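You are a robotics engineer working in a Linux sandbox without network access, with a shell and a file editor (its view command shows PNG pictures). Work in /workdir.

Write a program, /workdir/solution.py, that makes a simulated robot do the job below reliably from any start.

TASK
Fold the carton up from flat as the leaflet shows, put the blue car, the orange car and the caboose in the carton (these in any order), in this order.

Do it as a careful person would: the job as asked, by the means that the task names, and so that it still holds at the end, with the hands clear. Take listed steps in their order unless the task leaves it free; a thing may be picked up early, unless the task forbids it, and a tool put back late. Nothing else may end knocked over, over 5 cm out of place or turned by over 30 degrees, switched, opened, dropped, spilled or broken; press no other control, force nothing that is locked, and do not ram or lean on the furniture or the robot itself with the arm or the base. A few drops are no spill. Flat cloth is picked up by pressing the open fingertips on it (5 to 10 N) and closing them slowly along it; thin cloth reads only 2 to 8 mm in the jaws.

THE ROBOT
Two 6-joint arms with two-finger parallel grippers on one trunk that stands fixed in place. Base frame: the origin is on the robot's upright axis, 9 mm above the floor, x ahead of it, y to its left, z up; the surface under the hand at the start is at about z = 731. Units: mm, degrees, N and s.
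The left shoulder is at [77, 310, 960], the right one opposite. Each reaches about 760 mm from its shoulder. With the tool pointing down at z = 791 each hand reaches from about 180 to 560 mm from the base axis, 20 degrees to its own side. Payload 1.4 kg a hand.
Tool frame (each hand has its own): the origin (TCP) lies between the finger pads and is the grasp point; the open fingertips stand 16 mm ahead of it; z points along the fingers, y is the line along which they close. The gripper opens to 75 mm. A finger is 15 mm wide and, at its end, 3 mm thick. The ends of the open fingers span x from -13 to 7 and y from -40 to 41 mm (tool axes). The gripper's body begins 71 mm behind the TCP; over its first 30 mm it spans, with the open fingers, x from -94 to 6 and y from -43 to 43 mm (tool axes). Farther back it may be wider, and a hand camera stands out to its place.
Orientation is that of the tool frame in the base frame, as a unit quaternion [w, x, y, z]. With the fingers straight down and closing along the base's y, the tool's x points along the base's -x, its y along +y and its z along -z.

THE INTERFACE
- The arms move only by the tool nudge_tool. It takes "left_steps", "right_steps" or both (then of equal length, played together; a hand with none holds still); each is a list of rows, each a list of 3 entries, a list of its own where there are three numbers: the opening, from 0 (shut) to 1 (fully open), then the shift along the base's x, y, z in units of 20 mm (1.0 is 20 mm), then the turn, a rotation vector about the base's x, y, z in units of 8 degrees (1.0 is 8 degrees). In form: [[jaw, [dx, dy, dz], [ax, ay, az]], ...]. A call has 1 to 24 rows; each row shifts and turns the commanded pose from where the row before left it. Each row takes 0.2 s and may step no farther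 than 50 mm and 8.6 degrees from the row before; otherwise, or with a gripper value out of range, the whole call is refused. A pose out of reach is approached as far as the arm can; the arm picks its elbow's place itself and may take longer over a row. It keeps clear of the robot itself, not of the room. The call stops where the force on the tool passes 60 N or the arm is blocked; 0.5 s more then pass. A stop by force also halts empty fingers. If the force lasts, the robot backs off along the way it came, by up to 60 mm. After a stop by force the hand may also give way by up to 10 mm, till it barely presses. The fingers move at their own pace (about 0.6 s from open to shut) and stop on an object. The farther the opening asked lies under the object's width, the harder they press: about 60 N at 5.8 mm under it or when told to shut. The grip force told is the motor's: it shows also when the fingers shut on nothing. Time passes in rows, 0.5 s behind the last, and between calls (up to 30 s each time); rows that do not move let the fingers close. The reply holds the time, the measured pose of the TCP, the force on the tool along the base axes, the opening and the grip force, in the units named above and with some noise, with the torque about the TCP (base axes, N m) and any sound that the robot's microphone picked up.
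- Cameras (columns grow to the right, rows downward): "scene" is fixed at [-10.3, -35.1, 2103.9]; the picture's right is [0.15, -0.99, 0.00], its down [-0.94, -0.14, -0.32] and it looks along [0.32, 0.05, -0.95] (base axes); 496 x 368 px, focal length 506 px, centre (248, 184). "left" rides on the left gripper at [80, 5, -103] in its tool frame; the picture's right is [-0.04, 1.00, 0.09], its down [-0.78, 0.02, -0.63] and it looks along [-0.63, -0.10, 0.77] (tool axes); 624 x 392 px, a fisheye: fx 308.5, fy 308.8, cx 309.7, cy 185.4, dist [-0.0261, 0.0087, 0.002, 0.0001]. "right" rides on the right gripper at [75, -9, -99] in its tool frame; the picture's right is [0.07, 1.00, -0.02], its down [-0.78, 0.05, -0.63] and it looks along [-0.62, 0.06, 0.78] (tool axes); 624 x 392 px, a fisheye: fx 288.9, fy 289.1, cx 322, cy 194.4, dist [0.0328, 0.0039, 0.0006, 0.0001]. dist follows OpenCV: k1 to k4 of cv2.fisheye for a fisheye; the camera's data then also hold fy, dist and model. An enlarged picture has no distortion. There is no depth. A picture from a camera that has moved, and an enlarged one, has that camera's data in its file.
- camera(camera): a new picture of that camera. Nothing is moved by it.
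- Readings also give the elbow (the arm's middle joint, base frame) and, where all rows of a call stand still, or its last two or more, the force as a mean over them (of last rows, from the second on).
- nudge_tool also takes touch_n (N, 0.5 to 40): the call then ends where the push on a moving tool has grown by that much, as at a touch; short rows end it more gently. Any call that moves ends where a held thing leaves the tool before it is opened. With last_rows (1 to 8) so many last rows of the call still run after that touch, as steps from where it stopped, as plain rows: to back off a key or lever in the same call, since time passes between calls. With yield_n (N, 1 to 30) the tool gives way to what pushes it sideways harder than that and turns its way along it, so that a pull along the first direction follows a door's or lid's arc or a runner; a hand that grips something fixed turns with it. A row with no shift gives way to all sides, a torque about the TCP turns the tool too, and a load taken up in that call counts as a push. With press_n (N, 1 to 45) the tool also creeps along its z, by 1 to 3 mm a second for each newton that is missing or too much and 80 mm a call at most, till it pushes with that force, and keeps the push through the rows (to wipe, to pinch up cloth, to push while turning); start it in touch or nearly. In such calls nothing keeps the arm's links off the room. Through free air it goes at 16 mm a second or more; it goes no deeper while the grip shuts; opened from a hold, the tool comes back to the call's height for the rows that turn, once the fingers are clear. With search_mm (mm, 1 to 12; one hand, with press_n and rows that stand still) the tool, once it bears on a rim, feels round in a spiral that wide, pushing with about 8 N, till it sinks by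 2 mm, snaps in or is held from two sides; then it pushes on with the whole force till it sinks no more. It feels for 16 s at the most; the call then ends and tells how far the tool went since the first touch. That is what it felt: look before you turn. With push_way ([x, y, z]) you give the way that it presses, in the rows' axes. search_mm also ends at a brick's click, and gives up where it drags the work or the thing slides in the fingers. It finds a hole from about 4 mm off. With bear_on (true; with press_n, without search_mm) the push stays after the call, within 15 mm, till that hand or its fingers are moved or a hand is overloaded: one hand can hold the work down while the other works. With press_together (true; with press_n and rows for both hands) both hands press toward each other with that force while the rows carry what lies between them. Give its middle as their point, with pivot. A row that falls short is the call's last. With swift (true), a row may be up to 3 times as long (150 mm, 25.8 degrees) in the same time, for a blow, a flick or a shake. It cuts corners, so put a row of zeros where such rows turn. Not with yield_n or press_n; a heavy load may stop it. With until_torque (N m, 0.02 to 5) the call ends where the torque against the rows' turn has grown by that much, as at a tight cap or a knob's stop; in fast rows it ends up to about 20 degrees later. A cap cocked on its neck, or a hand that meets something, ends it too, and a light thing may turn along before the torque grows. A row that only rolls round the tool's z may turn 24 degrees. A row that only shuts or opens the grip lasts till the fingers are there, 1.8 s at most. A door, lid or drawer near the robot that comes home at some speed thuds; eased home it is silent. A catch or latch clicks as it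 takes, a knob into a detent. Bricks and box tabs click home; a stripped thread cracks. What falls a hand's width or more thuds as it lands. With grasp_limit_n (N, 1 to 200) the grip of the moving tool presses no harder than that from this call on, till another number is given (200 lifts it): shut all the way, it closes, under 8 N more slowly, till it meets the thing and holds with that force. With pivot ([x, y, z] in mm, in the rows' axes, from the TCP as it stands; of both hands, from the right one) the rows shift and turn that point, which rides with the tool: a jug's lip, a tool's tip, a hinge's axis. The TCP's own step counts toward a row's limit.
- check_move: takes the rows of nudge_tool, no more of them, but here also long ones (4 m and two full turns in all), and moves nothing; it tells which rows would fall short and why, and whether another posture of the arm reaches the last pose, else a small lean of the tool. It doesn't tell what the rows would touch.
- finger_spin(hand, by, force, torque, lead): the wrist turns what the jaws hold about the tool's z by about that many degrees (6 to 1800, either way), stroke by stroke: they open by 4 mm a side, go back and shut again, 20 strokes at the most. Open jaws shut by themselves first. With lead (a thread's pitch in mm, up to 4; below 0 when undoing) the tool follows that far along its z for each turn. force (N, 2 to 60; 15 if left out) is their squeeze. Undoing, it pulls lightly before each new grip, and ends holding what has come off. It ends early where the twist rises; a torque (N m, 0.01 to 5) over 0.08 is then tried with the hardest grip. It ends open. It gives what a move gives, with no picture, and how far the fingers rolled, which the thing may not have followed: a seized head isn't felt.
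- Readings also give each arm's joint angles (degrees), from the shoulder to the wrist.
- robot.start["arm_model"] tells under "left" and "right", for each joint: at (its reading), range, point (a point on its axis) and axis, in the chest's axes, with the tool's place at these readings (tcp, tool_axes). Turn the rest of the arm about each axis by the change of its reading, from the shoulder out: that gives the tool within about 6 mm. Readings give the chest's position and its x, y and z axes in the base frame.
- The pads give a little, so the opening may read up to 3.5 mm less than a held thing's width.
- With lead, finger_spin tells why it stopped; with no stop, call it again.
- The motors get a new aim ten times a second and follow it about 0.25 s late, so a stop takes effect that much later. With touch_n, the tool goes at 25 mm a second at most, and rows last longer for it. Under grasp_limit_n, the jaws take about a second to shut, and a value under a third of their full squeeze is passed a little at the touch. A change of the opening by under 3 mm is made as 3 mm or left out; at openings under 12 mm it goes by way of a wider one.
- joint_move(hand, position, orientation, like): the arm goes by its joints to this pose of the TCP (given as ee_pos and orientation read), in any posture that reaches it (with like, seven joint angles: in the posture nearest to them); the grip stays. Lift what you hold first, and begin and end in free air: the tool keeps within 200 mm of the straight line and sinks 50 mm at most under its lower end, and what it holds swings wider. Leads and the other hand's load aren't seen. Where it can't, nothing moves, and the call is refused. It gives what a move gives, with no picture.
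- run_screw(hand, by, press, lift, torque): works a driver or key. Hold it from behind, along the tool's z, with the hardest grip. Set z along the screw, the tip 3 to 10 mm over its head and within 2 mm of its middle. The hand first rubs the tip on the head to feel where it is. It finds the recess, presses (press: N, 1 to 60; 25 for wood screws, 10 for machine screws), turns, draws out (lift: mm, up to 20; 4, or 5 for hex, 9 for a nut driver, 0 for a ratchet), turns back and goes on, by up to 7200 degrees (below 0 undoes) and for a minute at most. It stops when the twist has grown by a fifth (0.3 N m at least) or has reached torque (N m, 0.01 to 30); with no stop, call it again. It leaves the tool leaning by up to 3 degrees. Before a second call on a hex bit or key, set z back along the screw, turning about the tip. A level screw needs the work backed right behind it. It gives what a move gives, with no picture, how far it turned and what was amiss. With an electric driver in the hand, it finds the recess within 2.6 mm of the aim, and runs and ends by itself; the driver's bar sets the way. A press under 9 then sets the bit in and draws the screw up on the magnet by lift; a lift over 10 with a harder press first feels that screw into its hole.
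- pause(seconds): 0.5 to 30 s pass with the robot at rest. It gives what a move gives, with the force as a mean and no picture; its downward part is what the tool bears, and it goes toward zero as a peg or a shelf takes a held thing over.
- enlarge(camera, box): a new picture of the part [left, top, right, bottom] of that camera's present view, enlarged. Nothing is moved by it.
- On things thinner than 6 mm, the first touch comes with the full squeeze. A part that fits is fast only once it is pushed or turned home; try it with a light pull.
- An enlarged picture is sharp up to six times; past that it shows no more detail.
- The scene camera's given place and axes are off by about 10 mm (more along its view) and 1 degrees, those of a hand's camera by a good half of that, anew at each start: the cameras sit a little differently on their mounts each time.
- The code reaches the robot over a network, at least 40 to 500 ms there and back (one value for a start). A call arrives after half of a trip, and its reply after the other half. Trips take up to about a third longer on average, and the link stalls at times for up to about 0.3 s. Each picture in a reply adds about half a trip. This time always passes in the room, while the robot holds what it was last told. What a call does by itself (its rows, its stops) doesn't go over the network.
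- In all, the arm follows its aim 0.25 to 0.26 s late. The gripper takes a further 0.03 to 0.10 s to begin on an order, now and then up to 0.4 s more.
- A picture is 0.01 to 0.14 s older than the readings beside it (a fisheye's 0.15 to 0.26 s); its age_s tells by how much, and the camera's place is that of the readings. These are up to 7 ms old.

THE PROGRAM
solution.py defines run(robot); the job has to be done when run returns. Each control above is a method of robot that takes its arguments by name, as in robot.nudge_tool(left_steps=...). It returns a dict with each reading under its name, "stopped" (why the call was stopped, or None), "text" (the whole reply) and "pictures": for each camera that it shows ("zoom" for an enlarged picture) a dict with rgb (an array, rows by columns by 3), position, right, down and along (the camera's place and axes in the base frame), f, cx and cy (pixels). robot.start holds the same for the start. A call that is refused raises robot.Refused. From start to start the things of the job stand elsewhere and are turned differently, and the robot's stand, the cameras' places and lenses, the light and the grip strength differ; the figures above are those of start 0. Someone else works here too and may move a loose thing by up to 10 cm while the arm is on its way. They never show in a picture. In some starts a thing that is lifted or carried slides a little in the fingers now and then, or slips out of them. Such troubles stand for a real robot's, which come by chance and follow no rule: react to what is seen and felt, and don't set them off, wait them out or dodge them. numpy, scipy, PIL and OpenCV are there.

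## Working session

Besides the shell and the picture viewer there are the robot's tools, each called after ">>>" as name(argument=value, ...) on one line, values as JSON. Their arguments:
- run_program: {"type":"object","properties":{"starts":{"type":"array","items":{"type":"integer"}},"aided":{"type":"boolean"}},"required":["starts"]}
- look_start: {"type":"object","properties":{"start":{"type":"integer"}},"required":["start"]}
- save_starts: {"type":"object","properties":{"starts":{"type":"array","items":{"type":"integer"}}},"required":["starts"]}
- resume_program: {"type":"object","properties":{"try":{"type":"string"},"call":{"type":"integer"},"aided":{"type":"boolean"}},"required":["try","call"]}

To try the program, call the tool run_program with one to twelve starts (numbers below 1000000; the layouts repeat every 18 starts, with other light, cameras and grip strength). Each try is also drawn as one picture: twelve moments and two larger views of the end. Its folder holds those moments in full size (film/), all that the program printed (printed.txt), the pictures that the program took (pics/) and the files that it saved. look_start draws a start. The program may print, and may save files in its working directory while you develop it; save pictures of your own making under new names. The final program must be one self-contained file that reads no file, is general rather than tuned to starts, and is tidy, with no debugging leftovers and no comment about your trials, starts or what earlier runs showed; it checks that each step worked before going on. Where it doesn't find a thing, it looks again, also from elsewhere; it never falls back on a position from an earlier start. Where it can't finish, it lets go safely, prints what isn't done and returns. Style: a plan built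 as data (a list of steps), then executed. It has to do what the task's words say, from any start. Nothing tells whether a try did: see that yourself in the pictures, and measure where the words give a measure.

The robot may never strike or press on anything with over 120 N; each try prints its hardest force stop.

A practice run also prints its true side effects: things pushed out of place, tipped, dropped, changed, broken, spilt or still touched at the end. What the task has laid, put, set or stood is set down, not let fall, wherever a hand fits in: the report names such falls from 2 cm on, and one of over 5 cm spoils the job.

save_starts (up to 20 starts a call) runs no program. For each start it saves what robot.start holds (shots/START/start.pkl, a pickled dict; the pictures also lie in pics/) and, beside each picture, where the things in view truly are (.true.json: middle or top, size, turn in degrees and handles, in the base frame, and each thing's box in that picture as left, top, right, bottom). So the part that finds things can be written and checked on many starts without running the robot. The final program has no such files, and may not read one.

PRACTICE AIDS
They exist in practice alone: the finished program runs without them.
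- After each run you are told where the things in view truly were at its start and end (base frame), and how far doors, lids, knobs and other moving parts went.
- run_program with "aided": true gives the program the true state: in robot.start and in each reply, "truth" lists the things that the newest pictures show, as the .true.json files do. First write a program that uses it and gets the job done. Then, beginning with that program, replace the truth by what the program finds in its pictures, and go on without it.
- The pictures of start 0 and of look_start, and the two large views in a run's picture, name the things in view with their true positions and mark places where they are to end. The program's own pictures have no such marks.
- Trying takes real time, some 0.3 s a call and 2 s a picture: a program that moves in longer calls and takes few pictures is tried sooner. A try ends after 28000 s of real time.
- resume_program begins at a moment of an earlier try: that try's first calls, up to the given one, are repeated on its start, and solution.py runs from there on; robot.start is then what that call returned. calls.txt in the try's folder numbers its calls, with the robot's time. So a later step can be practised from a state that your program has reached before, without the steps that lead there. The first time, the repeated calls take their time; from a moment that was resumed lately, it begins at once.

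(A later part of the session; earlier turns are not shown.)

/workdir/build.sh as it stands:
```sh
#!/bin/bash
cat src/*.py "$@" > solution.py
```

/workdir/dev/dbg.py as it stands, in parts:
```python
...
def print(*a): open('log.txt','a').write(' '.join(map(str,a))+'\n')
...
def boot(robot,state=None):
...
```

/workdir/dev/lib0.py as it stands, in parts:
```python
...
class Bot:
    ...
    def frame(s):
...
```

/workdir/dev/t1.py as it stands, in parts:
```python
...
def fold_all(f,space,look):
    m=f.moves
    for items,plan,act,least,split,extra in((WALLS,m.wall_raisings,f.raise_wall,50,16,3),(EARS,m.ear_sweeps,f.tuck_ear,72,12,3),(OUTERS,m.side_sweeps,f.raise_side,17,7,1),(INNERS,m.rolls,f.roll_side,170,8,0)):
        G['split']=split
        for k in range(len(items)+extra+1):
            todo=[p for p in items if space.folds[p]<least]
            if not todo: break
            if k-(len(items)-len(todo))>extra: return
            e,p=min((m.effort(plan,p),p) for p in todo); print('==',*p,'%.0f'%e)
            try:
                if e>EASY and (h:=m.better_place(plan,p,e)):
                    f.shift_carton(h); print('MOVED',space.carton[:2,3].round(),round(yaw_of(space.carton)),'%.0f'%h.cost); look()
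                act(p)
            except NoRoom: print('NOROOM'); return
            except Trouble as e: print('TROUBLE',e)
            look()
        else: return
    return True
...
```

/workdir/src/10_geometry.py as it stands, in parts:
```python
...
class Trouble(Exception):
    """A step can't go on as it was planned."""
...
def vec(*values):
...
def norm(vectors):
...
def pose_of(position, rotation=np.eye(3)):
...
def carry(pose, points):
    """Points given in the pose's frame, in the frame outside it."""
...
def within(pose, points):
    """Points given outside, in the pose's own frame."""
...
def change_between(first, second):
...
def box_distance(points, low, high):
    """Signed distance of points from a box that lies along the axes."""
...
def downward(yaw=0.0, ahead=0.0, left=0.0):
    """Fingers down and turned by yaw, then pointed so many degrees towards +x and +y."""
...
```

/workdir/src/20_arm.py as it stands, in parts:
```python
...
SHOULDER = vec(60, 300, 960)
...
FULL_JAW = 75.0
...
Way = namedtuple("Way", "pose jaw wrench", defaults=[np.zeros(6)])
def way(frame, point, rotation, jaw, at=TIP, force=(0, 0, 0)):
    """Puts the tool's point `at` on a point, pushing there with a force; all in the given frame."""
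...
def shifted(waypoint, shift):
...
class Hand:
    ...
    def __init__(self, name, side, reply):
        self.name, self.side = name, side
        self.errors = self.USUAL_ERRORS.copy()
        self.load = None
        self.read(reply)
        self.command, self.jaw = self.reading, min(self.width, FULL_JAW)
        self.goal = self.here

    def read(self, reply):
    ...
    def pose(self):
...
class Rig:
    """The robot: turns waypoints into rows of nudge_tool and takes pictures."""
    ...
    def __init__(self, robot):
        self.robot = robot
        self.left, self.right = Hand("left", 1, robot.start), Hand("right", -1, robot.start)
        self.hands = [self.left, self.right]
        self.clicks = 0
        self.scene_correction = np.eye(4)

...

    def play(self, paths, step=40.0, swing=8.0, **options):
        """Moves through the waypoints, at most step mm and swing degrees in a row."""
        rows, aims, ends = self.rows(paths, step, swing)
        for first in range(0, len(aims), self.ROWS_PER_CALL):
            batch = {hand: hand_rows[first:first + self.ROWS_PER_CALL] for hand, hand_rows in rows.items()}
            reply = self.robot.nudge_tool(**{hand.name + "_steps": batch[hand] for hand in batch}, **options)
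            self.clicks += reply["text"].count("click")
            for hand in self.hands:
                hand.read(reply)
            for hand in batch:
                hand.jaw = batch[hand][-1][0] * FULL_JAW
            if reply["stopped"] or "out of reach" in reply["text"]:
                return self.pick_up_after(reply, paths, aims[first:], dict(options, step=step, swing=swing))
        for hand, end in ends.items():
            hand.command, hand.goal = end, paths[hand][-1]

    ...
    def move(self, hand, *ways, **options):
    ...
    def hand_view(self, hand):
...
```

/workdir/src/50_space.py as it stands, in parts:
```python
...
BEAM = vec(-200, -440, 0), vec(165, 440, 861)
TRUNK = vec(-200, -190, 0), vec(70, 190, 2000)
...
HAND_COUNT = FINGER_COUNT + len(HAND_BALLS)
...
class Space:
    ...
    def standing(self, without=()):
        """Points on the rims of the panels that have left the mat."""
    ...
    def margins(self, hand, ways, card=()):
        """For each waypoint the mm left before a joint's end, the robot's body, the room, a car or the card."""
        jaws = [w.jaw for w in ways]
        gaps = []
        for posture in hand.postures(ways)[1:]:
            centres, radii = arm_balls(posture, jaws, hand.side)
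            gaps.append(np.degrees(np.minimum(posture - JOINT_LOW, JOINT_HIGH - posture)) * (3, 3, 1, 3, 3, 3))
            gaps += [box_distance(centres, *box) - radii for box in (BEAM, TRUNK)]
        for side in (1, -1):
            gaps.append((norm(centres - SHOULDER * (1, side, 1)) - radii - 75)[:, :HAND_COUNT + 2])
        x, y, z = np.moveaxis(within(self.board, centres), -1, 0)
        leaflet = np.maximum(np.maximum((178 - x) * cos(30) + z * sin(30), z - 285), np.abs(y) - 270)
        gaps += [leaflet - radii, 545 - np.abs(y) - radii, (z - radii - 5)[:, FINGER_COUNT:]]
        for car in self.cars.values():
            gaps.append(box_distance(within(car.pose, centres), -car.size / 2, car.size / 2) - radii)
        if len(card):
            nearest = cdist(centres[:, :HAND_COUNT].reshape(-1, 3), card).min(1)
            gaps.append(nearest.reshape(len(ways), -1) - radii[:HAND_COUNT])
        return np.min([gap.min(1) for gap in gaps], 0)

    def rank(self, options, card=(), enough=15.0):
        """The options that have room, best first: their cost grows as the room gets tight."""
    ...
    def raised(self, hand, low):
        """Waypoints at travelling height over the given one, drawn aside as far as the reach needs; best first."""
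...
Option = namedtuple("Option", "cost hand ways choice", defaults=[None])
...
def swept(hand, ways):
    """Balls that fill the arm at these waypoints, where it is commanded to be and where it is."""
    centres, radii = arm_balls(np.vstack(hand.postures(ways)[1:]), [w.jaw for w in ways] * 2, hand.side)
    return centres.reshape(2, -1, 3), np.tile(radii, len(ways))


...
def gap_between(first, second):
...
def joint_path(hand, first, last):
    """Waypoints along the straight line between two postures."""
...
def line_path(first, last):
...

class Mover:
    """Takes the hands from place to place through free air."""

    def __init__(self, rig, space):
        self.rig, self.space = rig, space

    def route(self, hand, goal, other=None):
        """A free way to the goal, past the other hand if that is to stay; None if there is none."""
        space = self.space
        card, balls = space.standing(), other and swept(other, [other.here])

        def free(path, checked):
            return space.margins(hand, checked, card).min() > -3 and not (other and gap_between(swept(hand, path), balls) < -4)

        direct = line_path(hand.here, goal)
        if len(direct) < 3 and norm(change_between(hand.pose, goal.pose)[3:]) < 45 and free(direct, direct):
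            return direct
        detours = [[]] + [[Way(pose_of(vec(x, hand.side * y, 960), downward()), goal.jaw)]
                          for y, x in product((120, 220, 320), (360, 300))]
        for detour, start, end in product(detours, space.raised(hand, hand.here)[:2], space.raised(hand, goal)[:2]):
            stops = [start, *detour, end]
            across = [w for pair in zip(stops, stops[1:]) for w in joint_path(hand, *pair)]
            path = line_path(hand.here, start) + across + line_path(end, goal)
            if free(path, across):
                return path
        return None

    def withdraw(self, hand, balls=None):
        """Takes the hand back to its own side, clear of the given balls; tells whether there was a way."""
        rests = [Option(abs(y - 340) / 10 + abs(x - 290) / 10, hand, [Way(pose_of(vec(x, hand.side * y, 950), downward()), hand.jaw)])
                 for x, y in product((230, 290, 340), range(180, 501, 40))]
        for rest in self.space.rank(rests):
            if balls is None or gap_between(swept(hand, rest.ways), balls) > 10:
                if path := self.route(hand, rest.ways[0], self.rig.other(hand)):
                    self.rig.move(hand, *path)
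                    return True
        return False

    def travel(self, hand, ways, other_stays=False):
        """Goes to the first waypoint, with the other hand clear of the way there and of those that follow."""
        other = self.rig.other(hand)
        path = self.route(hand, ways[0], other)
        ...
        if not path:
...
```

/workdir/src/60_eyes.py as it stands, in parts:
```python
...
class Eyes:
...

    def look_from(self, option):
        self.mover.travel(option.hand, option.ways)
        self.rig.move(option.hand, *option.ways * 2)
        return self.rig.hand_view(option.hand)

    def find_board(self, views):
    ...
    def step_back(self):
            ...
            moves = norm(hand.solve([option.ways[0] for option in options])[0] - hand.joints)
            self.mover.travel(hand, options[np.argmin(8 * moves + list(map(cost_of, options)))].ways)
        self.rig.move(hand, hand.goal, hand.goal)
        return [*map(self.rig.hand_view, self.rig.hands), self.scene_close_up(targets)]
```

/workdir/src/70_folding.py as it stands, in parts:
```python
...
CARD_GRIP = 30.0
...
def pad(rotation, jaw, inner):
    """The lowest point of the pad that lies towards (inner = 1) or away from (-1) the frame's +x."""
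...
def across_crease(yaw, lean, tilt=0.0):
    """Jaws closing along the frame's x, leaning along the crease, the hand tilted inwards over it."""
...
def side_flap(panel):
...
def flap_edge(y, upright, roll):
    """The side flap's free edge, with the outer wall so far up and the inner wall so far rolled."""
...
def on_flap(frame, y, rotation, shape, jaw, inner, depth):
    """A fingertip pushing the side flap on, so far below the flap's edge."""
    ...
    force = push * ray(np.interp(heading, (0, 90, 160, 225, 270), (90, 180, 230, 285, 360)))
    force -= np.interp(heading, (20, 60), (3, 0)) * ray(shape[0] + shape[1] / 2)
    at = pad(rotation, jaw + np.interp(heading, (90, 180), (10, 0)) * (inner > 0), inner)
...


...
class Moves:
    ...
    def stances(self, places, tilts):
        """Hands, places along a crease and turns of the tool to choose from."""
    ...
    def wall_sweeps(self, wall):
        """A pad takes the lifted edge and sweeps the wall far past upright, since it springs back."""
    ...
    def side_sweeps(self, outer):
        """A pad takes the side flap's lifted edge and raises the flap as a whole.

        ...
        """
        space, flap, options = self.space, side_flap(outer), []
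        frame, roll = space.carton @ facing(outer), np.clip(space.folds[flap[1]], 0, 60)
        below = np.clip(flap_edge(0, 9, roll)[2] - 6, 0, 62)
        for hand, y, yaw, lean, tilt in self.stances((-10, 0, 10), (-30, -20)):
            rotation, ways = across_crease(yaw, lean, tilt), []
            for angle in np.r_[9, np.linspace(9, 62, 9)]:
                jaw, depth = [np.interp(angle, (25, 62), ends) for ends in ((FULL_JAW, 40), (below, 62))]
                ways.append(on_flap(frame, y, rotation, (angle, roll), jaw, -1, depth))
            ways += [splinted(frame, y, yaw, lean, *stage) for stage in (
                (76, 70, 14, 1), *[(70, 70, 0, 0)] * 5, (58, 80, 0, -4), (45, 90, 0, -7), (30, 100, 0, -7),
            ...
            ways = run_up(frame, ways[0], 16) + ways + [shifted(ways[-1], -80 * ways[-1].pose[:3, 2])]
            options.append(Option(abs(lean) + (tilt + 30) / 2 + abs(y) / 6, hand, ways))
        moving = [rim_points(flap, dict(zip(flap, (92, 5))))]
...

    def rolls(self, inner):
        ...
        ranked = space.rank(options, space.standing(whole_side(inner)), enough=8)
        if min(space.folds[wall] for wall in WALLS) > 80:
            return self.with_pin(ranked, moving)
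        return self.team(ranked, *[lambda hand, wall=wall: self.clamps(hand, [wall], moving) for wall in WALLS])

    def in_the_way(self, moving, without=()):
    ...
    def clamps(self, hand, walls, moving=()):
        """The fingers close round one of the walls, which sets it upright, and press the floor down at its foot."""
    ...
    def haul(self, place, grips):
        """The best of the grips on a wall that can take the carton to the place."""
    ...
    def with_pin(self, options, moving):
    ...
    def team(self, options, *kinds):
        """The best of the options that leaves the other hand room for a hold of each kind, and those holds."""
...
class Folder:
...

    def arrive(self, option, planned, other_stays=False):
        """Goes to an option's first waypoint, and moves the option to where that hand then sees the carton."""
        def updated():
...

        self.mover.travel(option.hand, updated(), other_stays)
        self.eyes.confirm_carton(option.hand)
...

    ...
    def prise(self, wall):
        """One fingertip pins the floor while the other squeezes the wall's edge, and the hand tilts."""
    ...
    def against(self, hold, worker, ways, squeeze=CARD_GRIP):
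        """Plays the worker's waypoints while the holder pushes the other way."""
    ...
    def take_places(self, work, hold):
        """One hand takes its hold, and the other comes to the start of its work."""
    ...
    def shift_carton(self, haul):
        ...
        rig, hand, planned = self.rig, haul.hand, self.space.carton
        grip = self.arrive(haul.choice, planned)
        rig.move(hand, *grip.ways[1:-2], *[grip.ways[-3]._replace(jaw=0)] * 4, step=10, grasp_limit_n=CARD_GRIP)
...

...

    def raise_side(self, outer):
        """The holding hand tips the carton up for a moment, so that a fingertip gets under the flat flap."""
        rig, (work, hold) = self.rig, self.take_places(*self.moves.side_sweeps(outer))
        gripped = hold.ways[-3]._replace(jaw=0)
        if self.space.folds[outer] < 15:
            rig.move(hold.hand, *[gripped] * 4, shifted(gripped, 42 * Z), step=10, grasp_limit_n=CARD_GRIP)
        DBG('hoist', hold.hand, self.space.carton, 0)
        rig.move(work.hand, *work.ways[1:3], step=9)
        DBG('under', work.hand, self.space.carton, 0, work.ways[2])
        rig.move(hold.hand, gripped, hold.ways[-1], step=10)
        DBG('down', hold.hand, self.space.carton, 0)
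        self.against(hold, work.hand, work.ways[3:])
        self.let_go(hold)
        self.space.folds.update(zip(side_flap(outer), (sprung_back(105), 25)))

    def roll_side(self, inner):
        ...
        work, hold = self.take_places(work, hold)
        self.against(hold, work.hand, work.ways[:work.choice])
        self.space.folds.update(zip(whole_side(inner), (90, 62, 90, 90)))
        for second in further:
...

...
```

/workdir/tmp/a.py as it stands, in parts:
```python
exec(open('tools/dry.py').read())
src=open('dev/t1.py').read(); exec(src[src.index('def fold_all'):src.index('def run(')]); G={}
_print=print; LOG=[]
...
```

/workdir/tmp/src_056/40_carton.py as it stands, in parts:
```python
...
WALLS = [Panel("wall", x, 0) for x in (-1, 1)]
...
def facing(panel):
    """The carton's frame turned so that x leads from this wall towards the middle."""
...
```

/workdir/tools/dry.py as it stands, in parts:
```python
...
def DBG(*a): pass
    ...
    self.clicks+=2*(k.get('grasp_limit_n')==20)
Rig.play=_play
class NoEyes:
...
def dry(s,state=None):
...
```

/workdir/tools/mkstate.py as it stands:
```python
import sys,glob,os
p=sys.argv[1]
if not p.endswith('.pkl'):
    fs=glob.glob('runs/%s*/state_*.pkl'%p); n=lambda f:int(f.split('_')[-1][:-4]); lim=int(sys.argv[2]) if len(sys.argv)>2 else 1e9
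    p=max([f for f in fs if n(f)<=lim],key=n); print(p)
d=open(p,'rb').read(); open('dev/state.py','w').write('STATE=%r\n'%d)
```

```bash
cd /workdir && python3 - <<'EOF'
import re
p='src/20_arm.py'; s=open(p).read()
s=s.replace('''    def play(self, paths, step=40.0''','''    def allows(self, hand, ways):
        """Asks the robot whether the hand could pass the waypoints without meeting the robot itself."""
        rows = self.rows({hand: ways[::-1][::len(ways) // self.ROWS_PER_CALL + 1][::-1]}, np.inf, np.inf)[0][hand]
        return "fall short" not in self.robot.check_move(**{hand.name + "_steps": rows})["text"]

    def play(self, paths, step=40.0''')
s=s.replace('''        self.clicks = 0
''','''        self.clicks = 0
''')
s=s.replace('''        self.load = None
        self.read(reply)''','''        self.load = None
        self.wariness = 0.0
        self.read(reply)''')
s=s.replace('''            for hand in self.hands:
                hand.goal = hand.here
''','''            for hand in self.hands:
                hand.goal = hand.here
                hand.wariness += 6 * (hand.name + " hand out of reach" in reply["text"])
''')
open(p,'w').write(s)

p='src/50_space.py'; s=open(p).read()
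s=s.replace('''            gaps += [box_distance(centres, *box) - radii for box in (BEAM, TRUNK)]
        for side in (1, -1):
            gaps.append((norm(centres - SHOULDER * (1, side, 1)) - radii - 75)[:, :HAND_COUNT + 2])
''','''            gaps += [box_distance(centres, *box) - radii for box in (BEAM, TRUNK)]
        for side in (1, -1):
            gaps.append((norm(centres - SHOULDER * (1, side, 1)) - radii - 75)[:, :HAND_COUNT + 2])
        gaps = [gap - hand.wariness for gap in gaps]
''')
s=s.replace('''    return centres.reshape(2, -1, 3), np.tile(radii, len(ways))''','''    return centres.reshape(2, -1, 3), np.tile(radii + hand.wariness / 2, len(ways))''')
i=s.index('class Mover:')
s=s[:i]+'''class Mover:
    """Takes the hands from place to place through free air."""

    def __init__(self, rig, space):
        self.rig, self.space = rig, space

    def route(self, hand, goal, other=None):
        """A free way to the goal, past the other hand if that is to stay; None if there is none."""
        space, ends = self.space, [hand.here, goal]
        card, balls = space.standing(), other and swept(other, [other.here])
        tightest = min(2, space.margins(hand, ends).min() - 2)
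        closest = other and min(0, gap_between(swept(hand, ends), balls) - 2)

        def free(path, high):
            if space.margins(hand, path).min() < tightest or space.margins(hand, high, card).min() < min(-3, tightest):
                return False
            return not other or gap_between(swept(hand, path), balls) > closest and self.rig.allows(hand, path)

        direct = line_path(hand.here, goal)
        if len(direct) < 3 and norm(change_between(hand.pose, goal.pose)[3:]) < 45 and free(direct, direct):
            return direct
        detours = [[]] + [[Way(pose_of(vec(x, hand.side * y, 960), downward()), goal.jaw)]
                          for y, x in product((120, 220, 320), (360, 300))]
        starts, stops = (space.raised(hand, end) for end in ends)
        for stride, detour in product((1, 7), detours):
            for start, stop in product(starts[::stride][:2], stops[::stride][:2]):
                corners = [start, *detour, stop]
                across = [w for pair in zip(corners, corners[1:]) for w in joint_path(hand, *pair)]
                path = line_path(hand.here, start) + across + line_path(stop, goal)
                if free(path, across):
                    return path
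        return None

    def withdraw(self, hand, balls=None):
        """Takes the hand back to its own side, clear of the given balls; tells whether there was a way."""
        rests = [Option(abs(y - 340) / 10 + abs(x - 290) / 10, hand, [Way(pose_of(vec(x, hand.side * y, 950), downward()), hand.jaw)])
                 for x, y in product((230, 290, 340), range(180, 501, 40))]
        clear = [rest for rest in self.space.rank(rests) if balls is None or gap_between(swept(hand, rest.ways), balls) > 10]
        for rest in clear[::3]:
            if path := self.route(hand, rest.ways[0], self.rig.other(hand)):
                self.rig.move(hand, *path)
                return True
        return False

    def travel(self, hand, ways, other_stays=False):
        """Goes to the first waypoint, with the other hand clear of the way there and of those that follow."""
        other = self.rig.other(hand)
        for _ in range(4):
            clear = other_stays or gap_between(swept(hand, ways), swept(other, [other.here])) > 5
            if clear and (path := self.route(hand, ways[0], other)):
                return self.rig.move(hand, *path)
            needed = swept(hand, ways + (self.route(hand, ways[0]) or []))
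            if not (not other_stays and self.withdraw(other, needed) or self.withdraw(hand)):
                break
        raise Trouble("no free way for the %s hand" % hand.name)

'''
open(p,'w').write(s)

p='src/70_folding.py'; s=open(p).read()
s=s.replace('''force -= np.interp(heading, (20, 60), (3, 0))''','''force -= np.interp(heading, (20, 60), (1.5, 0))''')
s=s.replace('''        frame, roll = space.carton @ facing(outer), np.clip(space.folds[flap[1]], 0, 60)
        below = np.clip(flap_edge(0, 9, roll)[2] - 6, 0, 62)
        for hand, y, yaw, lean, tilt in self.stances((-10, 0, 10), (-30, -20)):
            rotation, ways = across_crease(yaw, lean, tilt), []
            for angle in np.r_[9, np.linspace(9, 62, 9)]:
                jaw, depth = [np.interp(angle, (25, 62), ends) for ends in ((FULL_JAW, 40), (below, 62))]
                ways.append(on_flap(frame, y, rotation, (angle, roll), jaw, -1, depth))
''','''        frame = space.carton @ facing(outer)
        for hand, y, yaw, lean, tilt in self.stances((-10, 0, 10), (-30, -20)):
            rotation = across_crease(yaw, lean, tilt)
            ways = [on_flap(frame, y, rotation, shape, jaw, -1, depth) for *shape, jaw, depth in (
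                *[(7, 4, 75, 15)] * 2, (14, 12, 75, 15), (22, 20, 75, 15), (30, 28, 70, 15), (42, 28, 60, 15),
                (55, 22, 48, 15), (62, 16, 40, 15), (64, 10, 40, 38), (66, 4, 40, 62))]
''')
s=s.replace("Option(abs(lean) + (tilt + 30) / 2 + abs(y) / 6, hand, ways)","Option(abs(lean) + (tilt + 30) + abs(y) / 6, hand, ways)")
s=s.replace('''    def arrive(self, option, planned, other_stays=False):''','''    def arrive(self, option, planned, other_stays=False, later=()):''')
s=s.replace('''        self.mover.travel(option.hand, updated(), other_stays)''','''        self.mover.travel(option.hand, [*updated(), *later], other_stays)''')
s=s.replace('''        grip = self.arrive(haul.choice, planned)''','''        grip = self.arrive(haul.choice, planned, later=haul.ways)''')
s=s.replace('''    def raise_side(self, outer):
        """The holding hand tips the carton up for a moment, so that a fingertip gets under the flat flap."""
        rig, (work, hold) = self.rig, self.take_places(*self.moves.side_sweeps(outer))
        gripped = hold.ways[-3]._replace(jaw=0)
        if self.space.folds[outer] < 15:
            rig.move(hold.hand, *[gripped] * 4, shifted(gripped, 42 * Z), step=10, grasp_limit_n=CARD_GRIP)
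        DBG('hoist', hold.hand, self.space.carton, 0)
        rig.move(work.hand, *work.ways[1:3], step=9)
        DBG('under', work.hand, self.space.carton, 0, work.ways[2])
        rig.move(hold.hand, gripped, hold.ways[-1], step=10)
        DBG('down', hold.hand, self.space.carton, 0)
        self.against(hold, work.hand, work.ways[3:])
''','''    def get_under(self, outer, work, hold):
        """If the side wall lies flat, the holding hand tips the carton up till the other's fingertip is under it."""
        rig, gripped, flat = self.rig, hold.ways[-3]._replace(jaw=0), self.space.folds[outer] < 20
        if flat:
            rig.move(hold.hand, *[gripped] * 4, shifted(gripped, 42 * Z), step=10, grasp_limit_n=CARD_GRIP)
        DBG('hoist', hold.hand, self.space.carton, 0)
        rig.move(work.hand, *work.ways[1:3], step=9)
        DBG('under', work.hand, self.space.carton, 0, work.ways[2])
        if flat:
            rig.move(hold.hand, gripped, hold.ways[-1], step=10)
        DBG('down', hold.hand, self.space.carton, 0)

    def raise_side(self, outer):
        work, hold = self.take_places(*self.moves.side_sweeps(outer))
        self.get_under(outer, work, hold)
        self.against(hold, work.hand, work.ways[3:])
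''')
s=s.replace('''        self.against(hold, work.hand, work.ways[:work.choice])
''','''        self.get_under(side_flap(inner)[0], work, hold)
        self.against(hold, work.hand, work.ways[3:work.choice])
''')
s=s.replace('''        if min(space.folds[wall] for wall in WALLS) > 80:
            return self.with_pin(ranked, moving)
        return self.team(ranked, *[lambda hand, wall=wall: self.clamps(hand, [wall], moving) for wall in WALLS])
''','''        if min(space.folds[wall] for wall in WALLS) < 80:
            return self.team(ranked, *[lambda hand, wall=wall: self.clamps(hand, [wall], moving) for wall in WALLS])
        if space.folds[flap[0]] < 20:
            return self.team(ranked, lambda hand: self.clamps(hand, WALLS, moving))
        return self.with_pin(ranked, moving)
''')
open(p,'w').write(s)

p='src/60_eyes.py'; s=open(p).read()
s=s.replace('''    def look_from(self, option):
        self.mover.travel(option.hand, option.ways)
        self.rig.move(option.hand, *option.ways * 2)
        return self.rig.hand_view(option.hand)
''','''    def go_to_first(self, options):
        """Takes a hand to the first of these viewpoints to which there is a way."""
        for option in options[:4]:
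            try:
                return self.mover.travel(option.hand, option.ways)
            except Trouble:
                continue

    def look_from(self, option):
        self.go_to_first([option])
        self.rig.move(option.hand, *[option.hand.goal] * 2)
        return self.rig.hand_view(option.hand)
''')
s=s.replace('''            self.mover.travel(hand, options[np.argmin(8 * moves + list(map(cost_of, options)))].ways)
''','''            self.go_to_first([options[k] for k in np.argsort(8 * moves + list(map(cost_of, options)))])
''')
open(p,'w').write(s)

p='dev/t1.py'; s=open(p).read()
s=s.replace("todo=[p for p in items if space.folds[p]<least]","todo=[p for p in items if space.folds[p]<least and not(p.kind=='outer' and space.folds[side_flap(p)[1]]>=20)]")
open(p,'w').write(s)
p='tools/dry.py'; s=open(p).read()
s=s.replace("Rig.play=_play","Rig.play=_play; Rig.allows=lambda *a:True")
open(p,'w').write(s)
EOF
./build.sh dev/dbg.py dev/t1.py; export OMP_NUM_THREADS=1; (python3 tmp/a.py 2 > tmp/a1.txt 2>&1 &) ; python3 tmp/a.py 8; sleep 20; cat tmp/a1.txt
```

```text
8 [468.  16.] -21 OK w-1 0 10|w1 0 24|e-1 1 13|e1 -1 14|e-1 -1 15|e1 1 23|o1 22|o-1 62|MOVED [424.  48.] 0 -10|i1 0|i-1 0 59s
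```

```bash
cd /workdir && sleep 15; cat tmp/a1.txt
```

```text
2 [350. 186.] 19 OK w1 0 20|w-1 0 30|MOVED [412.  57.] 0 -5|e-1 1 14|e-1 -1 15|e1 -1 23|e1 1 inf|MOVED [393.  72.] 0 18|o1 0|o-1 inf|MOVED [368. 107.] -6 22|i1 0|i-1 10 92s
```

>>> run_program(starts=[8,2], aided=true)

```text
start 8: the program ran to its end; ended at 758 s after 438 calls; force stops 0; side effects: none; picture: runs/058_start8/film.png
truly, at the start (base frame, mm): carton middle [468.0, 16.0, 741.0], turned -111.0 degrees; blue car middle [434.0, -283.0, 764.0], turned -21.0 degrees; carton inside top [472.0, 15.0, 743.0], turned -111.0 degrees; orange car middle [401.0, -400.0, 762.0], turned -61.0 degrees; caboose middle [490.0, 347.0, 766.0], turned -65.0 degrees; carton right inner wall middle [392.0, -178.0, 741.0], turned to 0.0 degrees (shut 90.0, open 0.0); carton front wall middle [364.0, 57.0, 741.0], turned to -0.0 degrees (shut 90.0, open 0.0); carton right wall top middle [404.0, -147.0, 741.0], turned to 0.0 degrees (shut 90.0, open 0.0); orange car first wheelset middle [373.0, -348.0, 747.0], turned to -0.0 degrees (shut 0.0, open 360.0); carton left front ear middle [418.0, 191.0, 741.0], turned to 0.0 degrees (shut 90.0, open 0.0); carton right outer wall middle [416.0, -116.0, 741.0], turned to -0.0 degrees (shut 90.0, open 0.0); carton right front ear middle [312.0, -78.0, 741.0], turned to 0.0 degrees (shut 90.0, open 0.0); carton right back ear middle [518.0, -159.0, 741.0], turned to -0.0 degrees (shut 90.0, open 0.0); stock box kit board middle [464.0, 19.0, 735.0], turned -102.0 degrees; carton left outer wall middle [520.0, 148.0, 741.0], turned to -0.0 degrees (shut 90.0, open 0.0); carton left wall top middle [532.0, 179.0, 741.0], turned to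 0.0 degrees (shut 90.0, open 0.0)
truly, at the end (base frame, mm): carton middle [421.0, 46.0, 741.0], turned -91.0 degrees; blue car middle [433.0, -283.0, 764.0], turned -21.0 degrees; carton inside top [425.0, 46.0, 743.0], turned -91.0 degrees; orange car middle [401.0, -400.0, 762.0], turned -61.0 degrees; caboose middle [489.0, 347.0, 766.0], turned -65.0 degrees; carton left wall top middle [423.0, 154.0, 803.0], turned to 80.1 degrees (shut 90.0, open 0.0); carton left front ear middle [379.0, 155.0, 771.0], turned to 89.7 degrees (shut 90.0, open 0.0); carton left outer wall middle [423.0, 157.0, 772.0], turned to 89.6 degrees (shut 90.0, open 0.0); carton left inner wall middle [423.0, 150.0, 774.0], turned to 99.2 degrees (shut 90.0, open 0.0); carton right wall top middle [418.0, -61.0, 803.0], turned to 81.7 degrees (shut 90.0, open 0.0); carton right outer wall middle [418.0, -65.0, 772.0], turned to 89.6 degrees (shut 90.0, open 0.0); carton right inner wall middle [418.0, -58.0, 773.0], turned to 97.6 degrees (shut 90.0, open 0.0); carton front wall middle [339.0, 48.0, 772.0], turned to 89.4 degrees (shut 90.0, open 0.0); carton back wall middle [502.0, 44.0, 772.0], turned to 89.9 degrees (shut 90.0, open 0.0); stock box kit board middle [464.0, 19.0, 735.0], turned -102.0 degrees; blue car first wheelset middle [380.0, -262.0, 745.0], turned to 4.5 degrees (shut 0.0, open 360.0)
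truly, parts that move: carton right inner wall turns from 90 (shut) to 0 (open) degrees: 0 at the start, 0 to 99.5 on the way, 97.6 at the end; carton front wall turns from 90 (shut) to 0 (open) degrees: -0 at the start, -0 to 144.4 on the way, 89.4 at the end; carton right wall top turns from 90 (shut) to 0 (open) degrees: 0 at the start, 0 to 99.9 on the way, 81.7 at the end; orange car first wheelset turns from 0 (shut) to 360 (open) degrees: -0 at the start, -0 to -0 on the way, -0 at the end; carton left front ear turns from 90 (shut) to 0 (open) degrees: 0 at the start, -19.5 to 150.7 on the way, 89.7 at the end; carton right outer wall turns from 90 (shut) to 0 (open) degrees: -0 at the start, -0 to 90.4 on the way, 89.6 at the end; carton right front ear turns from 90 (shut) to 0 (open) degrees: 0 at the start, -19.5 to 144.3 on the way, 89.7 at the end; carton right back ear turns from 90 (shut) to 0 (open) degrees: -0 at the start, -10.9 to 146.2 on the way, 89.7 at the end

start 2: the program ran to its end; ended at 606 s after 336 calls; force stops 0; side effects: none; picture: runs/058_start2/film.png
truly, at the start (base frame, mm): carton middle [350.0, 186.0, 746.0], turned -71.0 degrees; blue car middle [420.0, -76.0, 769.0], turned -148.0 degrees; carton inside top [353.0, 188.0, 748.0], turned -71.0 degrees; orange car middle [550.0, -147.0, 770.0], turned -179.0 degrees; caboose middle [273.0, 508.0, 772.0], turned 123.0 degrees; carton left outer wall middle [304.0, 321.0, 746.0], turned to 0.0 degrees (shut 90.0, open 0.0); carton left wall top middle [293.0, 353.0, 746.0], turned to 0.0 degrees (shut 90.0, open 0.0); carton left inner wall middle [283.0, 384.0, 746.0], turned to 0.0 degrees (shut 90.0, open 0.0); carton left back ear middle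 [408.0, 359.0, 746.0], turned to 0.0 degrees (shut 90.0, open 0.0); stock box kit board middle [347.0, 184.0, 740.0], turned -75.0 degrees; carton left front ear middle [198.0, 288.0, 746.0], turned to 0.0 degrees (shut 90.0, open 0.0); carton back wall middle [456.0, 223.0, 746.0], turned to 0.0 degrees (shut 90.0, open 0.0); carton front wall middle [243.0, 150.0, 746.0], turned to 0.0 degrees (shut 90.0, open 0.0); caboose first wheelset middle [301.0, 464.0, 751.0], turned to -0.0 degrees (shut 0.0, open 360.0); carton right outer wall middle [395.0, 52.0, 746.0], turned to 0.0 degrees (shut 90.0, open 0.0); stock box leaflet middle [632.0, 258.0, 869.0], turned -80.0 degrees
truly, at the end (base frame, mm): carton middle [373.0, 48.0, 746.0], turned -89.0 degrees; blue car middle [325.0, -184.0, 769.0], turned 155.0 degrees; carton inside top [377.0, 49.0, 748.0], turned -89.0 degrees; orange car middle [546.0, -147.0, 770.0], turned -178.0 degrees; caboose middle [273.0, 508.0, 772.0], turned 123.0 degrees; carton right front ear middle [282.0, -97.0, 774.0], turned to -6.5 degrees (shut 90.0, open 0.0); carton left front ear middle [277.0, 191.0, 774.0], turned to -6.5 degrees (shut 90.0, open 0.0); carton right outer wall middle [375.0, -93.0, 746.0], turned to 0.0 degrees (shut 90.0, open 0.0); carton left outer wall middle [370.0, 190.0, 746.0], turned to 0.0 degrees (shut 90.0, open 0.0); carton right wall top middle [375.0, -127.0, 747.0], turned to -0.0 degrees (shut 90.0, open 0.0); carton left wall top middle [370.0, 224.0, 747.0], turned to -0.0 degrees (shut 90.0, open 0.0); stock box kit board middle [347.0, 184.0, 740.0], turned -75.0 degrees; carton left inner wall middle [369.0, 257.0, 747.0], turned to -0.0 degrees (shut 90.0, open 0.0); carton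 right inner wall middle [376.0, -160.0, 746.0], turned to -0.0 degrees (shut 90.0, open 0.0); blue car fourth wheelset middle [273.0, -160.0, 750.0], turned to -843.4 degrees (shut 0.0, open 360.0); blue car second wheelset middle [360.0, -200.0, 750.0], turned to -802.8 degrees (shut 0.0, open 360.0)
truly, parts that move: carton left outer wall turns from 90 (shut) to 0 (open) degrees: 0 at the start, 0 to 0.2 on the way, 0 at the end; carton left wall top turns from 90 (shut) to 0 (open) degrees: 0 at the start, 0 to 0 on the way, -0 at the end; carton left inner wall turns from 90 (shut) to 0 (open) degrees: 0 at the start, 0 to 0 on the way, -0 at the end; carton left back ear turns from 90 (shut) to 0 (open) degrees: 0 at the start, 0 to 0.2 on the way, 0.2 at the end; carton left front ear turns from 90 (shut) to 0 (open) degrees: 0 at the start, -14.9 to 0 on the way, -6.5 at the end; carton back wall turns from 90 (shut) to 0 (open) degrees: 0 at the start, -0.1 to 0.6 on the way, 0 at the end; carton front wall turns from 90 (shut) to 0 (open) degrees: 0 at the start, 0 to 142.8 on the way, 75.7 at the end; caboose first wheelset turns from 0 (shut) to 360 (open) degrees: -0 at the start, -1.1 to -0 on the way, -1.1 at the end
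```

```bash
cd /workdir && grep -E "==|LOOK|TROUBLE|NOROOM|MOVED|!|seat|top " runs/058_start8/log.txt | cut -c1-170; echo; cut -c1-170 runs/058_start2/log.txt
```

```text
== wall -1 0 11
104 t175 LOOK [75, 0, -8, 0, -8, 0, 0, 0, 0, 0] 
== wall 1 0 24
154 t268 LOOK [74, 73, -8, -1, -8, -1, 0, 0, 0, 0] 
== ear -1 1 11
177 t310 LOOK [65, 73, 85, -1, -8, -1, 0, 0, 0, 0] 
== ear -1 -1 19
202 t352 LOOK [59, 73, 85, -1, 80, -1, 0, 0, 0, 0] 
== ear 1 -1 20
223 t388 LOOK [59, 60, 85, -1, 80, 81, 0, 0, 0, 0] 
== ear 1 1 42
MOVED [416.  17.] 0 5
242 t420 LOOK [76, 60, 85, -1, 80, 80, 0, 0, 0, 0] fw=76
267 t458 LOOK [76, 59, 85, 80, 80, 80, 0, 0, 0, 0] 
== outer 0 1 3
298 t515 LOOK [76, 59, 85, 79, 80, 80, 0, 31, 40, 0] fw=76 lfe=85 low=31 c=(420, 16, 741, -91)
== outer 0 -1 49
MOVED [420.  37.] 0 5
317 t547 LOOK [76, 59, 85, 79, 80, 80, 1, 31, 40, 0] fw=76 lfe=85 row=1 c=(422, 41, 741, -90)
347 t598 LOOK [76, 60, 85, 79, 80, 80, 31, 30, 40, 39] fw=76 c=(425, 47, 741, -90)
== inner 0 1 0
  ! 376 stopped in row 8 (left hand): the held thing left the tool; the commanded pose is now the measured one
  ! 380 heard: click, click
380 seat l [ -1.7 109.1  26.5] w9 g18 F [-1 -2 29] H23 liw=100 lwt=80
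383 top l [  1.7 108.2  60.9] w0 g8 F [ 3 -1 23] H22 liw=99
393 t681 LOOK [87, 90, 90, 90, 80, 86, 28, 90, 179, 39] fw=87 row=28 c=(421, 46, 741, -91)
== inner 0 -1 0
  ! 412 stopped in row 4 (right hand): the held thing left the tool; the commanded pose is now the measured one
  ! 413 stopped in row 2 (right hand): the held thing left the tool; the commanded pose is now the measured one
  ! 414 heard: click, click
  ! 414 stopped in row 8 (right hand): the held thing left the tool; the commanded pose is now the measured one
418 seat r [  -2.4 -111.    25.6] w9 g17 F [-1  1 30] H38 
421 seat r [  -3.  -111.7   23.1] w9 g31 F [-2  0 42] H38 
424 seat r [  -3.6 -111.7   20.5] w9 g32 F [ 1  2 37] H38 
427 seat r [  -4.6 -110.6   20.6] w9 g33 F [-4 -2 38] H38 c=(421, 46, 741, -91)
438 t757 LOOK [89, 90, 90, 90, 90, 90, 90, 90, 179, 179] 

scene True True
carton [-11.5  -4.4  -3.5   0.    0.   -1.1] board [-2.1 -7.3  0.   0.   0.  -0.1]
== wall -1 0 30
137 close l [-146.6  -54.2   -0.7] w65 g12 F [ 0 -2 30] H0 c=(348, 186, 746, -71)
138 tilt l [-128.3  -53.9   33.7] w62 g11 F [-4  0 34] H1 fw=38
139 rel l [-136.9  -59.9   77.1] w75 g0 F [ 0  0 -3] H1 fw=15 c=(350, 186, 746, -71)
148 close l [-142.3  -26.1    2.2] w63 g12 F [-1  0 30] H1 fw=16
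149 tilt l [-121.1  -25.1   35.1] w60 g8 F [-4 -3 35] H1 fw=54 c=(351, 186, 746, -71)
150 rel l [-133.7  -29.2   78.4] w75 g0 F [ 1  0 -3] H1 fw=25 c=(355, 187, 746, -71)
158 hold l [-5.9  5.  -7. ] w0 g0 F [ 0 -2 31] H2 
166 w16 r [11.2 -4.9 -3. ] w34 g0 F [-7 -3  2] H30 fw=11
167 w21 r [ 0.5  0.7 -3. ] w55 g0 F [ 1  1 -4] H31 
176 t234 LOOK [11, 0, 0, 0, 0, 0, 0, 0, 0, 0] 
== wall -1 0 30
187 close l [-142.3    3.5    4.4] w65 g13 F [ 0 -1 27] H2 
188 tilt l [-121.6    5.8   35.9] w60 g8 F [-7  1 28] H2 fw=48 c=(357, 187, 746, -71)
189 rel l [-133.2    3.5   79.6] w75 g0 F [ 1  1 -3] H0 bw=1 fw=19 c=(365, 187, 746, -71)
196 hold l [-3.6  4.1 -6.1] w0 g0 F [ 0  1 28] H1 
204 w16 r [11.4 -6.8 -4. ] w34 g0 F [-8 -4  2] H30 fw=11
205 w21 r [ 0.8 -1.8 -3.5] w55 g0 F [ 0  0 -4] H31 
214 t330 LOOK [11, 1, 0, 0, 0, 0, 0, 0, 0, 0] 
== wall -1 0 24
225 close l [-143.1    3.6    3.5] w64 g11 F [-1  0 29] H-0 
226 tilt l [-123.     5.8   36.2] w61 g10 F [-4  0 35] H1 fw=50
227 rel l [-133.9    2.7   80.1] w75 g0 F [ 0  0 -3] H2 fw=20 c=(371, 187, 746, -70)
233 hold l [-2.4  3.6 -3.8] w0 g0 F [ 0  0 33] H1 
241 w16 r [-30.9  -6.3  -3.7] w34 g0 F [-6 -4  1] H30 fw=21 c=(371, 188, 746, -70)
242 w21 r [ 0.3 -0.4 -4. ] w55 g0 F [ 1 -1 -4] H32 
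251 t422 LOOK [21, 1, 0, 0, 0, 0, 0, 0, 0, 0] 
== wall -1 0 17
259 hold l [ 1.   4.5 -4.2] w0 g44 F [ 1  0 27] H-1 
267 w16 r [5.4 1.2 7.4] w34 g0 F [-7 -2 18] H28 fw=143 lfe=-15 rfe=-15
268 w21 r [ 2.7 -0.4 -4.4] w54 g0 F [ 1  0 -4] H29 fw=76 lfe=-6 rfe=-6
277 t486 LOOK [76, 1, -6, 0, -6, 0, 0, 0, 0, 0] 
== wall 1 0 85
285 grip l [ 0.4  1.4 -0.5] w2 g30 F [-2  0  0] H0 bw=0 fw=89 c=(371, 188, 747, -70)
286 haul l [ 2.2  2.1 -3.3] w2 g30 F [-1  3  3] H2 fw=88 row=1 c=(383, 45, 748, -88)
MOVED [367.  36.] 0 2
295 t530 LOOK [76, 0, -6, 0, -6, 0, 1, 0, 0, 0] fw=76 c=(383, 45, 746, -88)
304 close r [-152.    91.7   -1.5] w65 g8 F [-4  0 29] H-1 rbe=1 c=(383, 45, 747, -87)
305 tilt r [-119.6   92.1   24.7] w45 g0 F [-2 -2 42] H-0 c=(383, 45, 746, -87)
306 rel r [-142.5   87.6   84.5] w75 g0 F [ 0  0 -2] H-1 row=0 c=(381, 46, 746, -88)
315 close r [-143.4   91.1   -3.1] w48 g8 F [ 3  1 29] H-1 c=(381, 46, 747, -88)
316 tilt r [-127.4   91.7   25. ] w45 g0 F [ 5 -1 52] H-1 
317 rel r [-142.2   87.3   83.6] w75 g0 F [ 0  1 -2] H-1 c=(376, 48, 746, -89)
326 close r [-144.3   61.4   -0.5] w53 g10 F [-2 -2 29] H0 c=(375, 48, 747, -89)
327 tilt r [-122.1   62.    25.5] w46 g0 F [ 1 -2 45] H0 c=(375, 48, 746, -89)
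328 rel r [-141.3   55.6   84.9] w75 g0 F [ 0  0 -4] H-0 c=(373, 48, 746, -89)
336 t605 LOOK [76, 0, -6, 0, -6, 1, 0, 0, 0, 0] 
```

View /workdir/runs/058_start2/film.png

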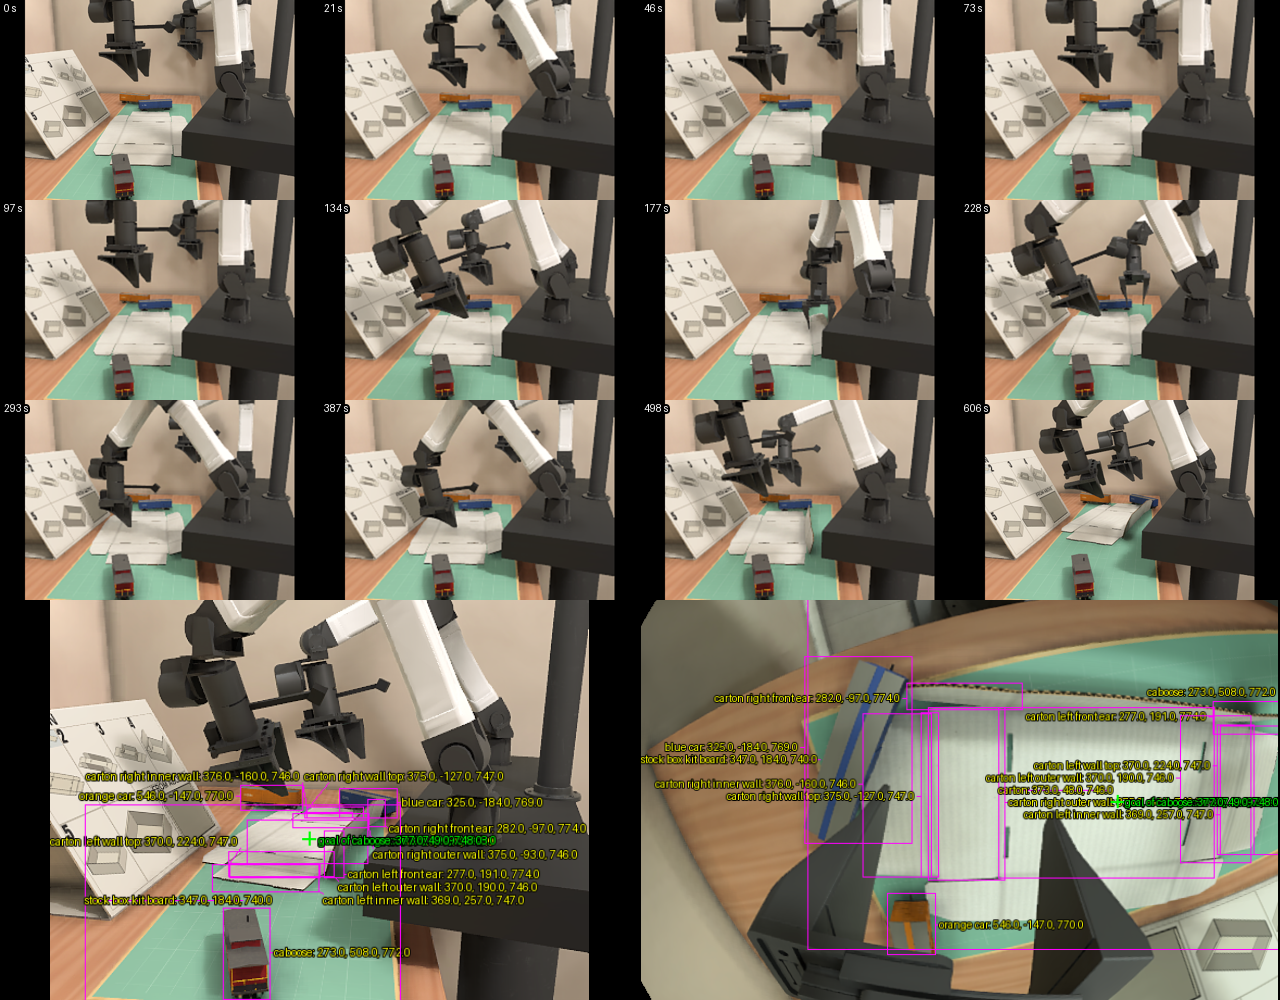

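```bash
cd /workdir && cat tmp/v.py; cat tools/env.py; ls runs/058_start2/*.pkl | tr '\n' ' ' | sed 's/runs.058_start2.//g'; python3 - <<'EOF'
import pickle,glob
for f in sorted(glob.glob('/workdir/runs/058_start2/view_*.pkl')):
    d=pickle.load(open(f,'rb')); T=d['T']
    if d['cam']=='scene': print(d['n'],[(n[:3],T[n]['centre'],T[n]['yaw']) for n in('blue car','orange car','carton')])
EOF
```

```text
import pickle,glob,sys,numpy as np,cv2
ims=[]
for f in sys.argv[1:]:
    d=pickle.load(open(f,'rb'))
    if d['cam']!='scene':
        im=np.array(d['pic']['rgb'],np.uint8).copy(); cv2.putText(im,'%d %s'%(d['n'],d['cam'][0]),(2,12),0,.45,(255,255,0)); ims.append(im)
ims=ims[:6]; ims+=[ims[0]*0]*(-len(ims)%2)
cv2.imwrite('tmp/m.png',np.vstack([np.hstack(ims[i:i+2]) for i in range(0,len(ims),2)])[...,::-1])
import glob,pickle,sys,json,time
sys.path.insert(0,'tools')
for _f in sorted(glob.glob('src/*.py')): exec(compile(open(_f).read(),_f,'exec'))
np.set_printoptions(suppress=True,precision=1,linewidth=170)
from truths import truth
def tpose(t,top=0): return level_pose(*t['centre'][:2],t['foot_top_z'][top],t['yaw']+90)
class Fake:
    def __init__(s,st): s.start=st
    def camera(s,camera): return s.start
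def start(s): return pickle.load(open(f'shots/{s}/start.pkl','rb'))
state_126.pkl state_176.pkl state_214.pkl state_251.pkl state_277.pkl state_295.pkl state_336.pkl view_131.pkl view_142.pkl view_153.pkl view_161.pkl view_174.pkl view_175.pkl view_176.pkl view_181.pkl view_192.pkl view_199.pkl view_212.pkl view_213.pkl view_214.pkl view_219.pkl view_230.pkl view_236.pkl view_249.pkl view_250.pkl view_251.pkl view_254.pkl view_262.pkl view_275.pkl view_276.pkl view_277.pkl view_282.pkl view_293.pkl view_294.pkl view_295.pkl view_298.pkl view_309.pkl view_320.pkl view_334.pkl view_335.pkl view_336.pkl 176 [('blu', [420.0, -76.0, 769.0], -148.0), ('ora', [550.0, -147.0, 770.0], -179.0), ('car', [355.0, 187.0, 746.0], -71.0)]
214 [('blu', [420.0, -76.0, 769.0], -148.0), ('ora', [550.0, -147.0, 770.0], -179.0), ('car', [365.0, 187.0, 746.0], -71.0)]
251 [('blu', [420.0, -76.0, 769.0], -148.0), ('ora', [550.0, -147.0, 770.0], -179.0), ('car', [371.0, 188.0, 746.0], -70.0)]
277 [('blu', [420.0, -76.0, 769.0], -148.0), ('ora', [550.0, -147.0, 770.0], -179.0), ('car', [371.0, 188.0, 746.0], -70.0)]
295 [('blu', [341.0, -190.0, 769.0], 155.0), ('ora', [550.0, -147.0, 770.0], -178.0), ('car', [383.0, 45.0, 746.0], -88.0)]
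336 [('blu', [325.0, -184.0, 769.0], 155.0), ('ora', [546.0, -147.0, 770.0], -178.0), ('car', [373.0, 48.0, 746.0], -89.0)]
```

```bash
cd /workdir && cat > dev/t2.py <<'EOF'
def run(robot):
    rig,space,mover,eyes,f=boot(robot,globals().get("STATE"))
    wall=WALLS[0]
    f.prise(wall)
    work,hold=f.take_places(*f.moves.wall_sweeps(wall)); frame=space.carton@facing(wall)
    print('tool',frame[:3,:3].T@work.ways[2].pose[:3,:3]*100)
    for k,w in enumerate(work.ways[:8]):
        rig.play({work.hand:[w],hold.hand:[hold.ways[-1]]},step=9)
        R=frame[:3,:3].T@w.pose[:3,:3]; print(within(frame,carry(w.pose,pad(R,w.jaw,-1))))
        DBG('s%d'%k,work.hand,frame,-1)
        if k in(1,2,3,4,5): rig.hand_view(work.hand)
        if k==3: rig.hand_view(hold.hand)
EOF
python3 tools/mkstate.py runs/058_start2/state_176.pkl; ./build.sh dev/dbg.py dev/state.py dev/t2.py
```

```text
(no output)
```

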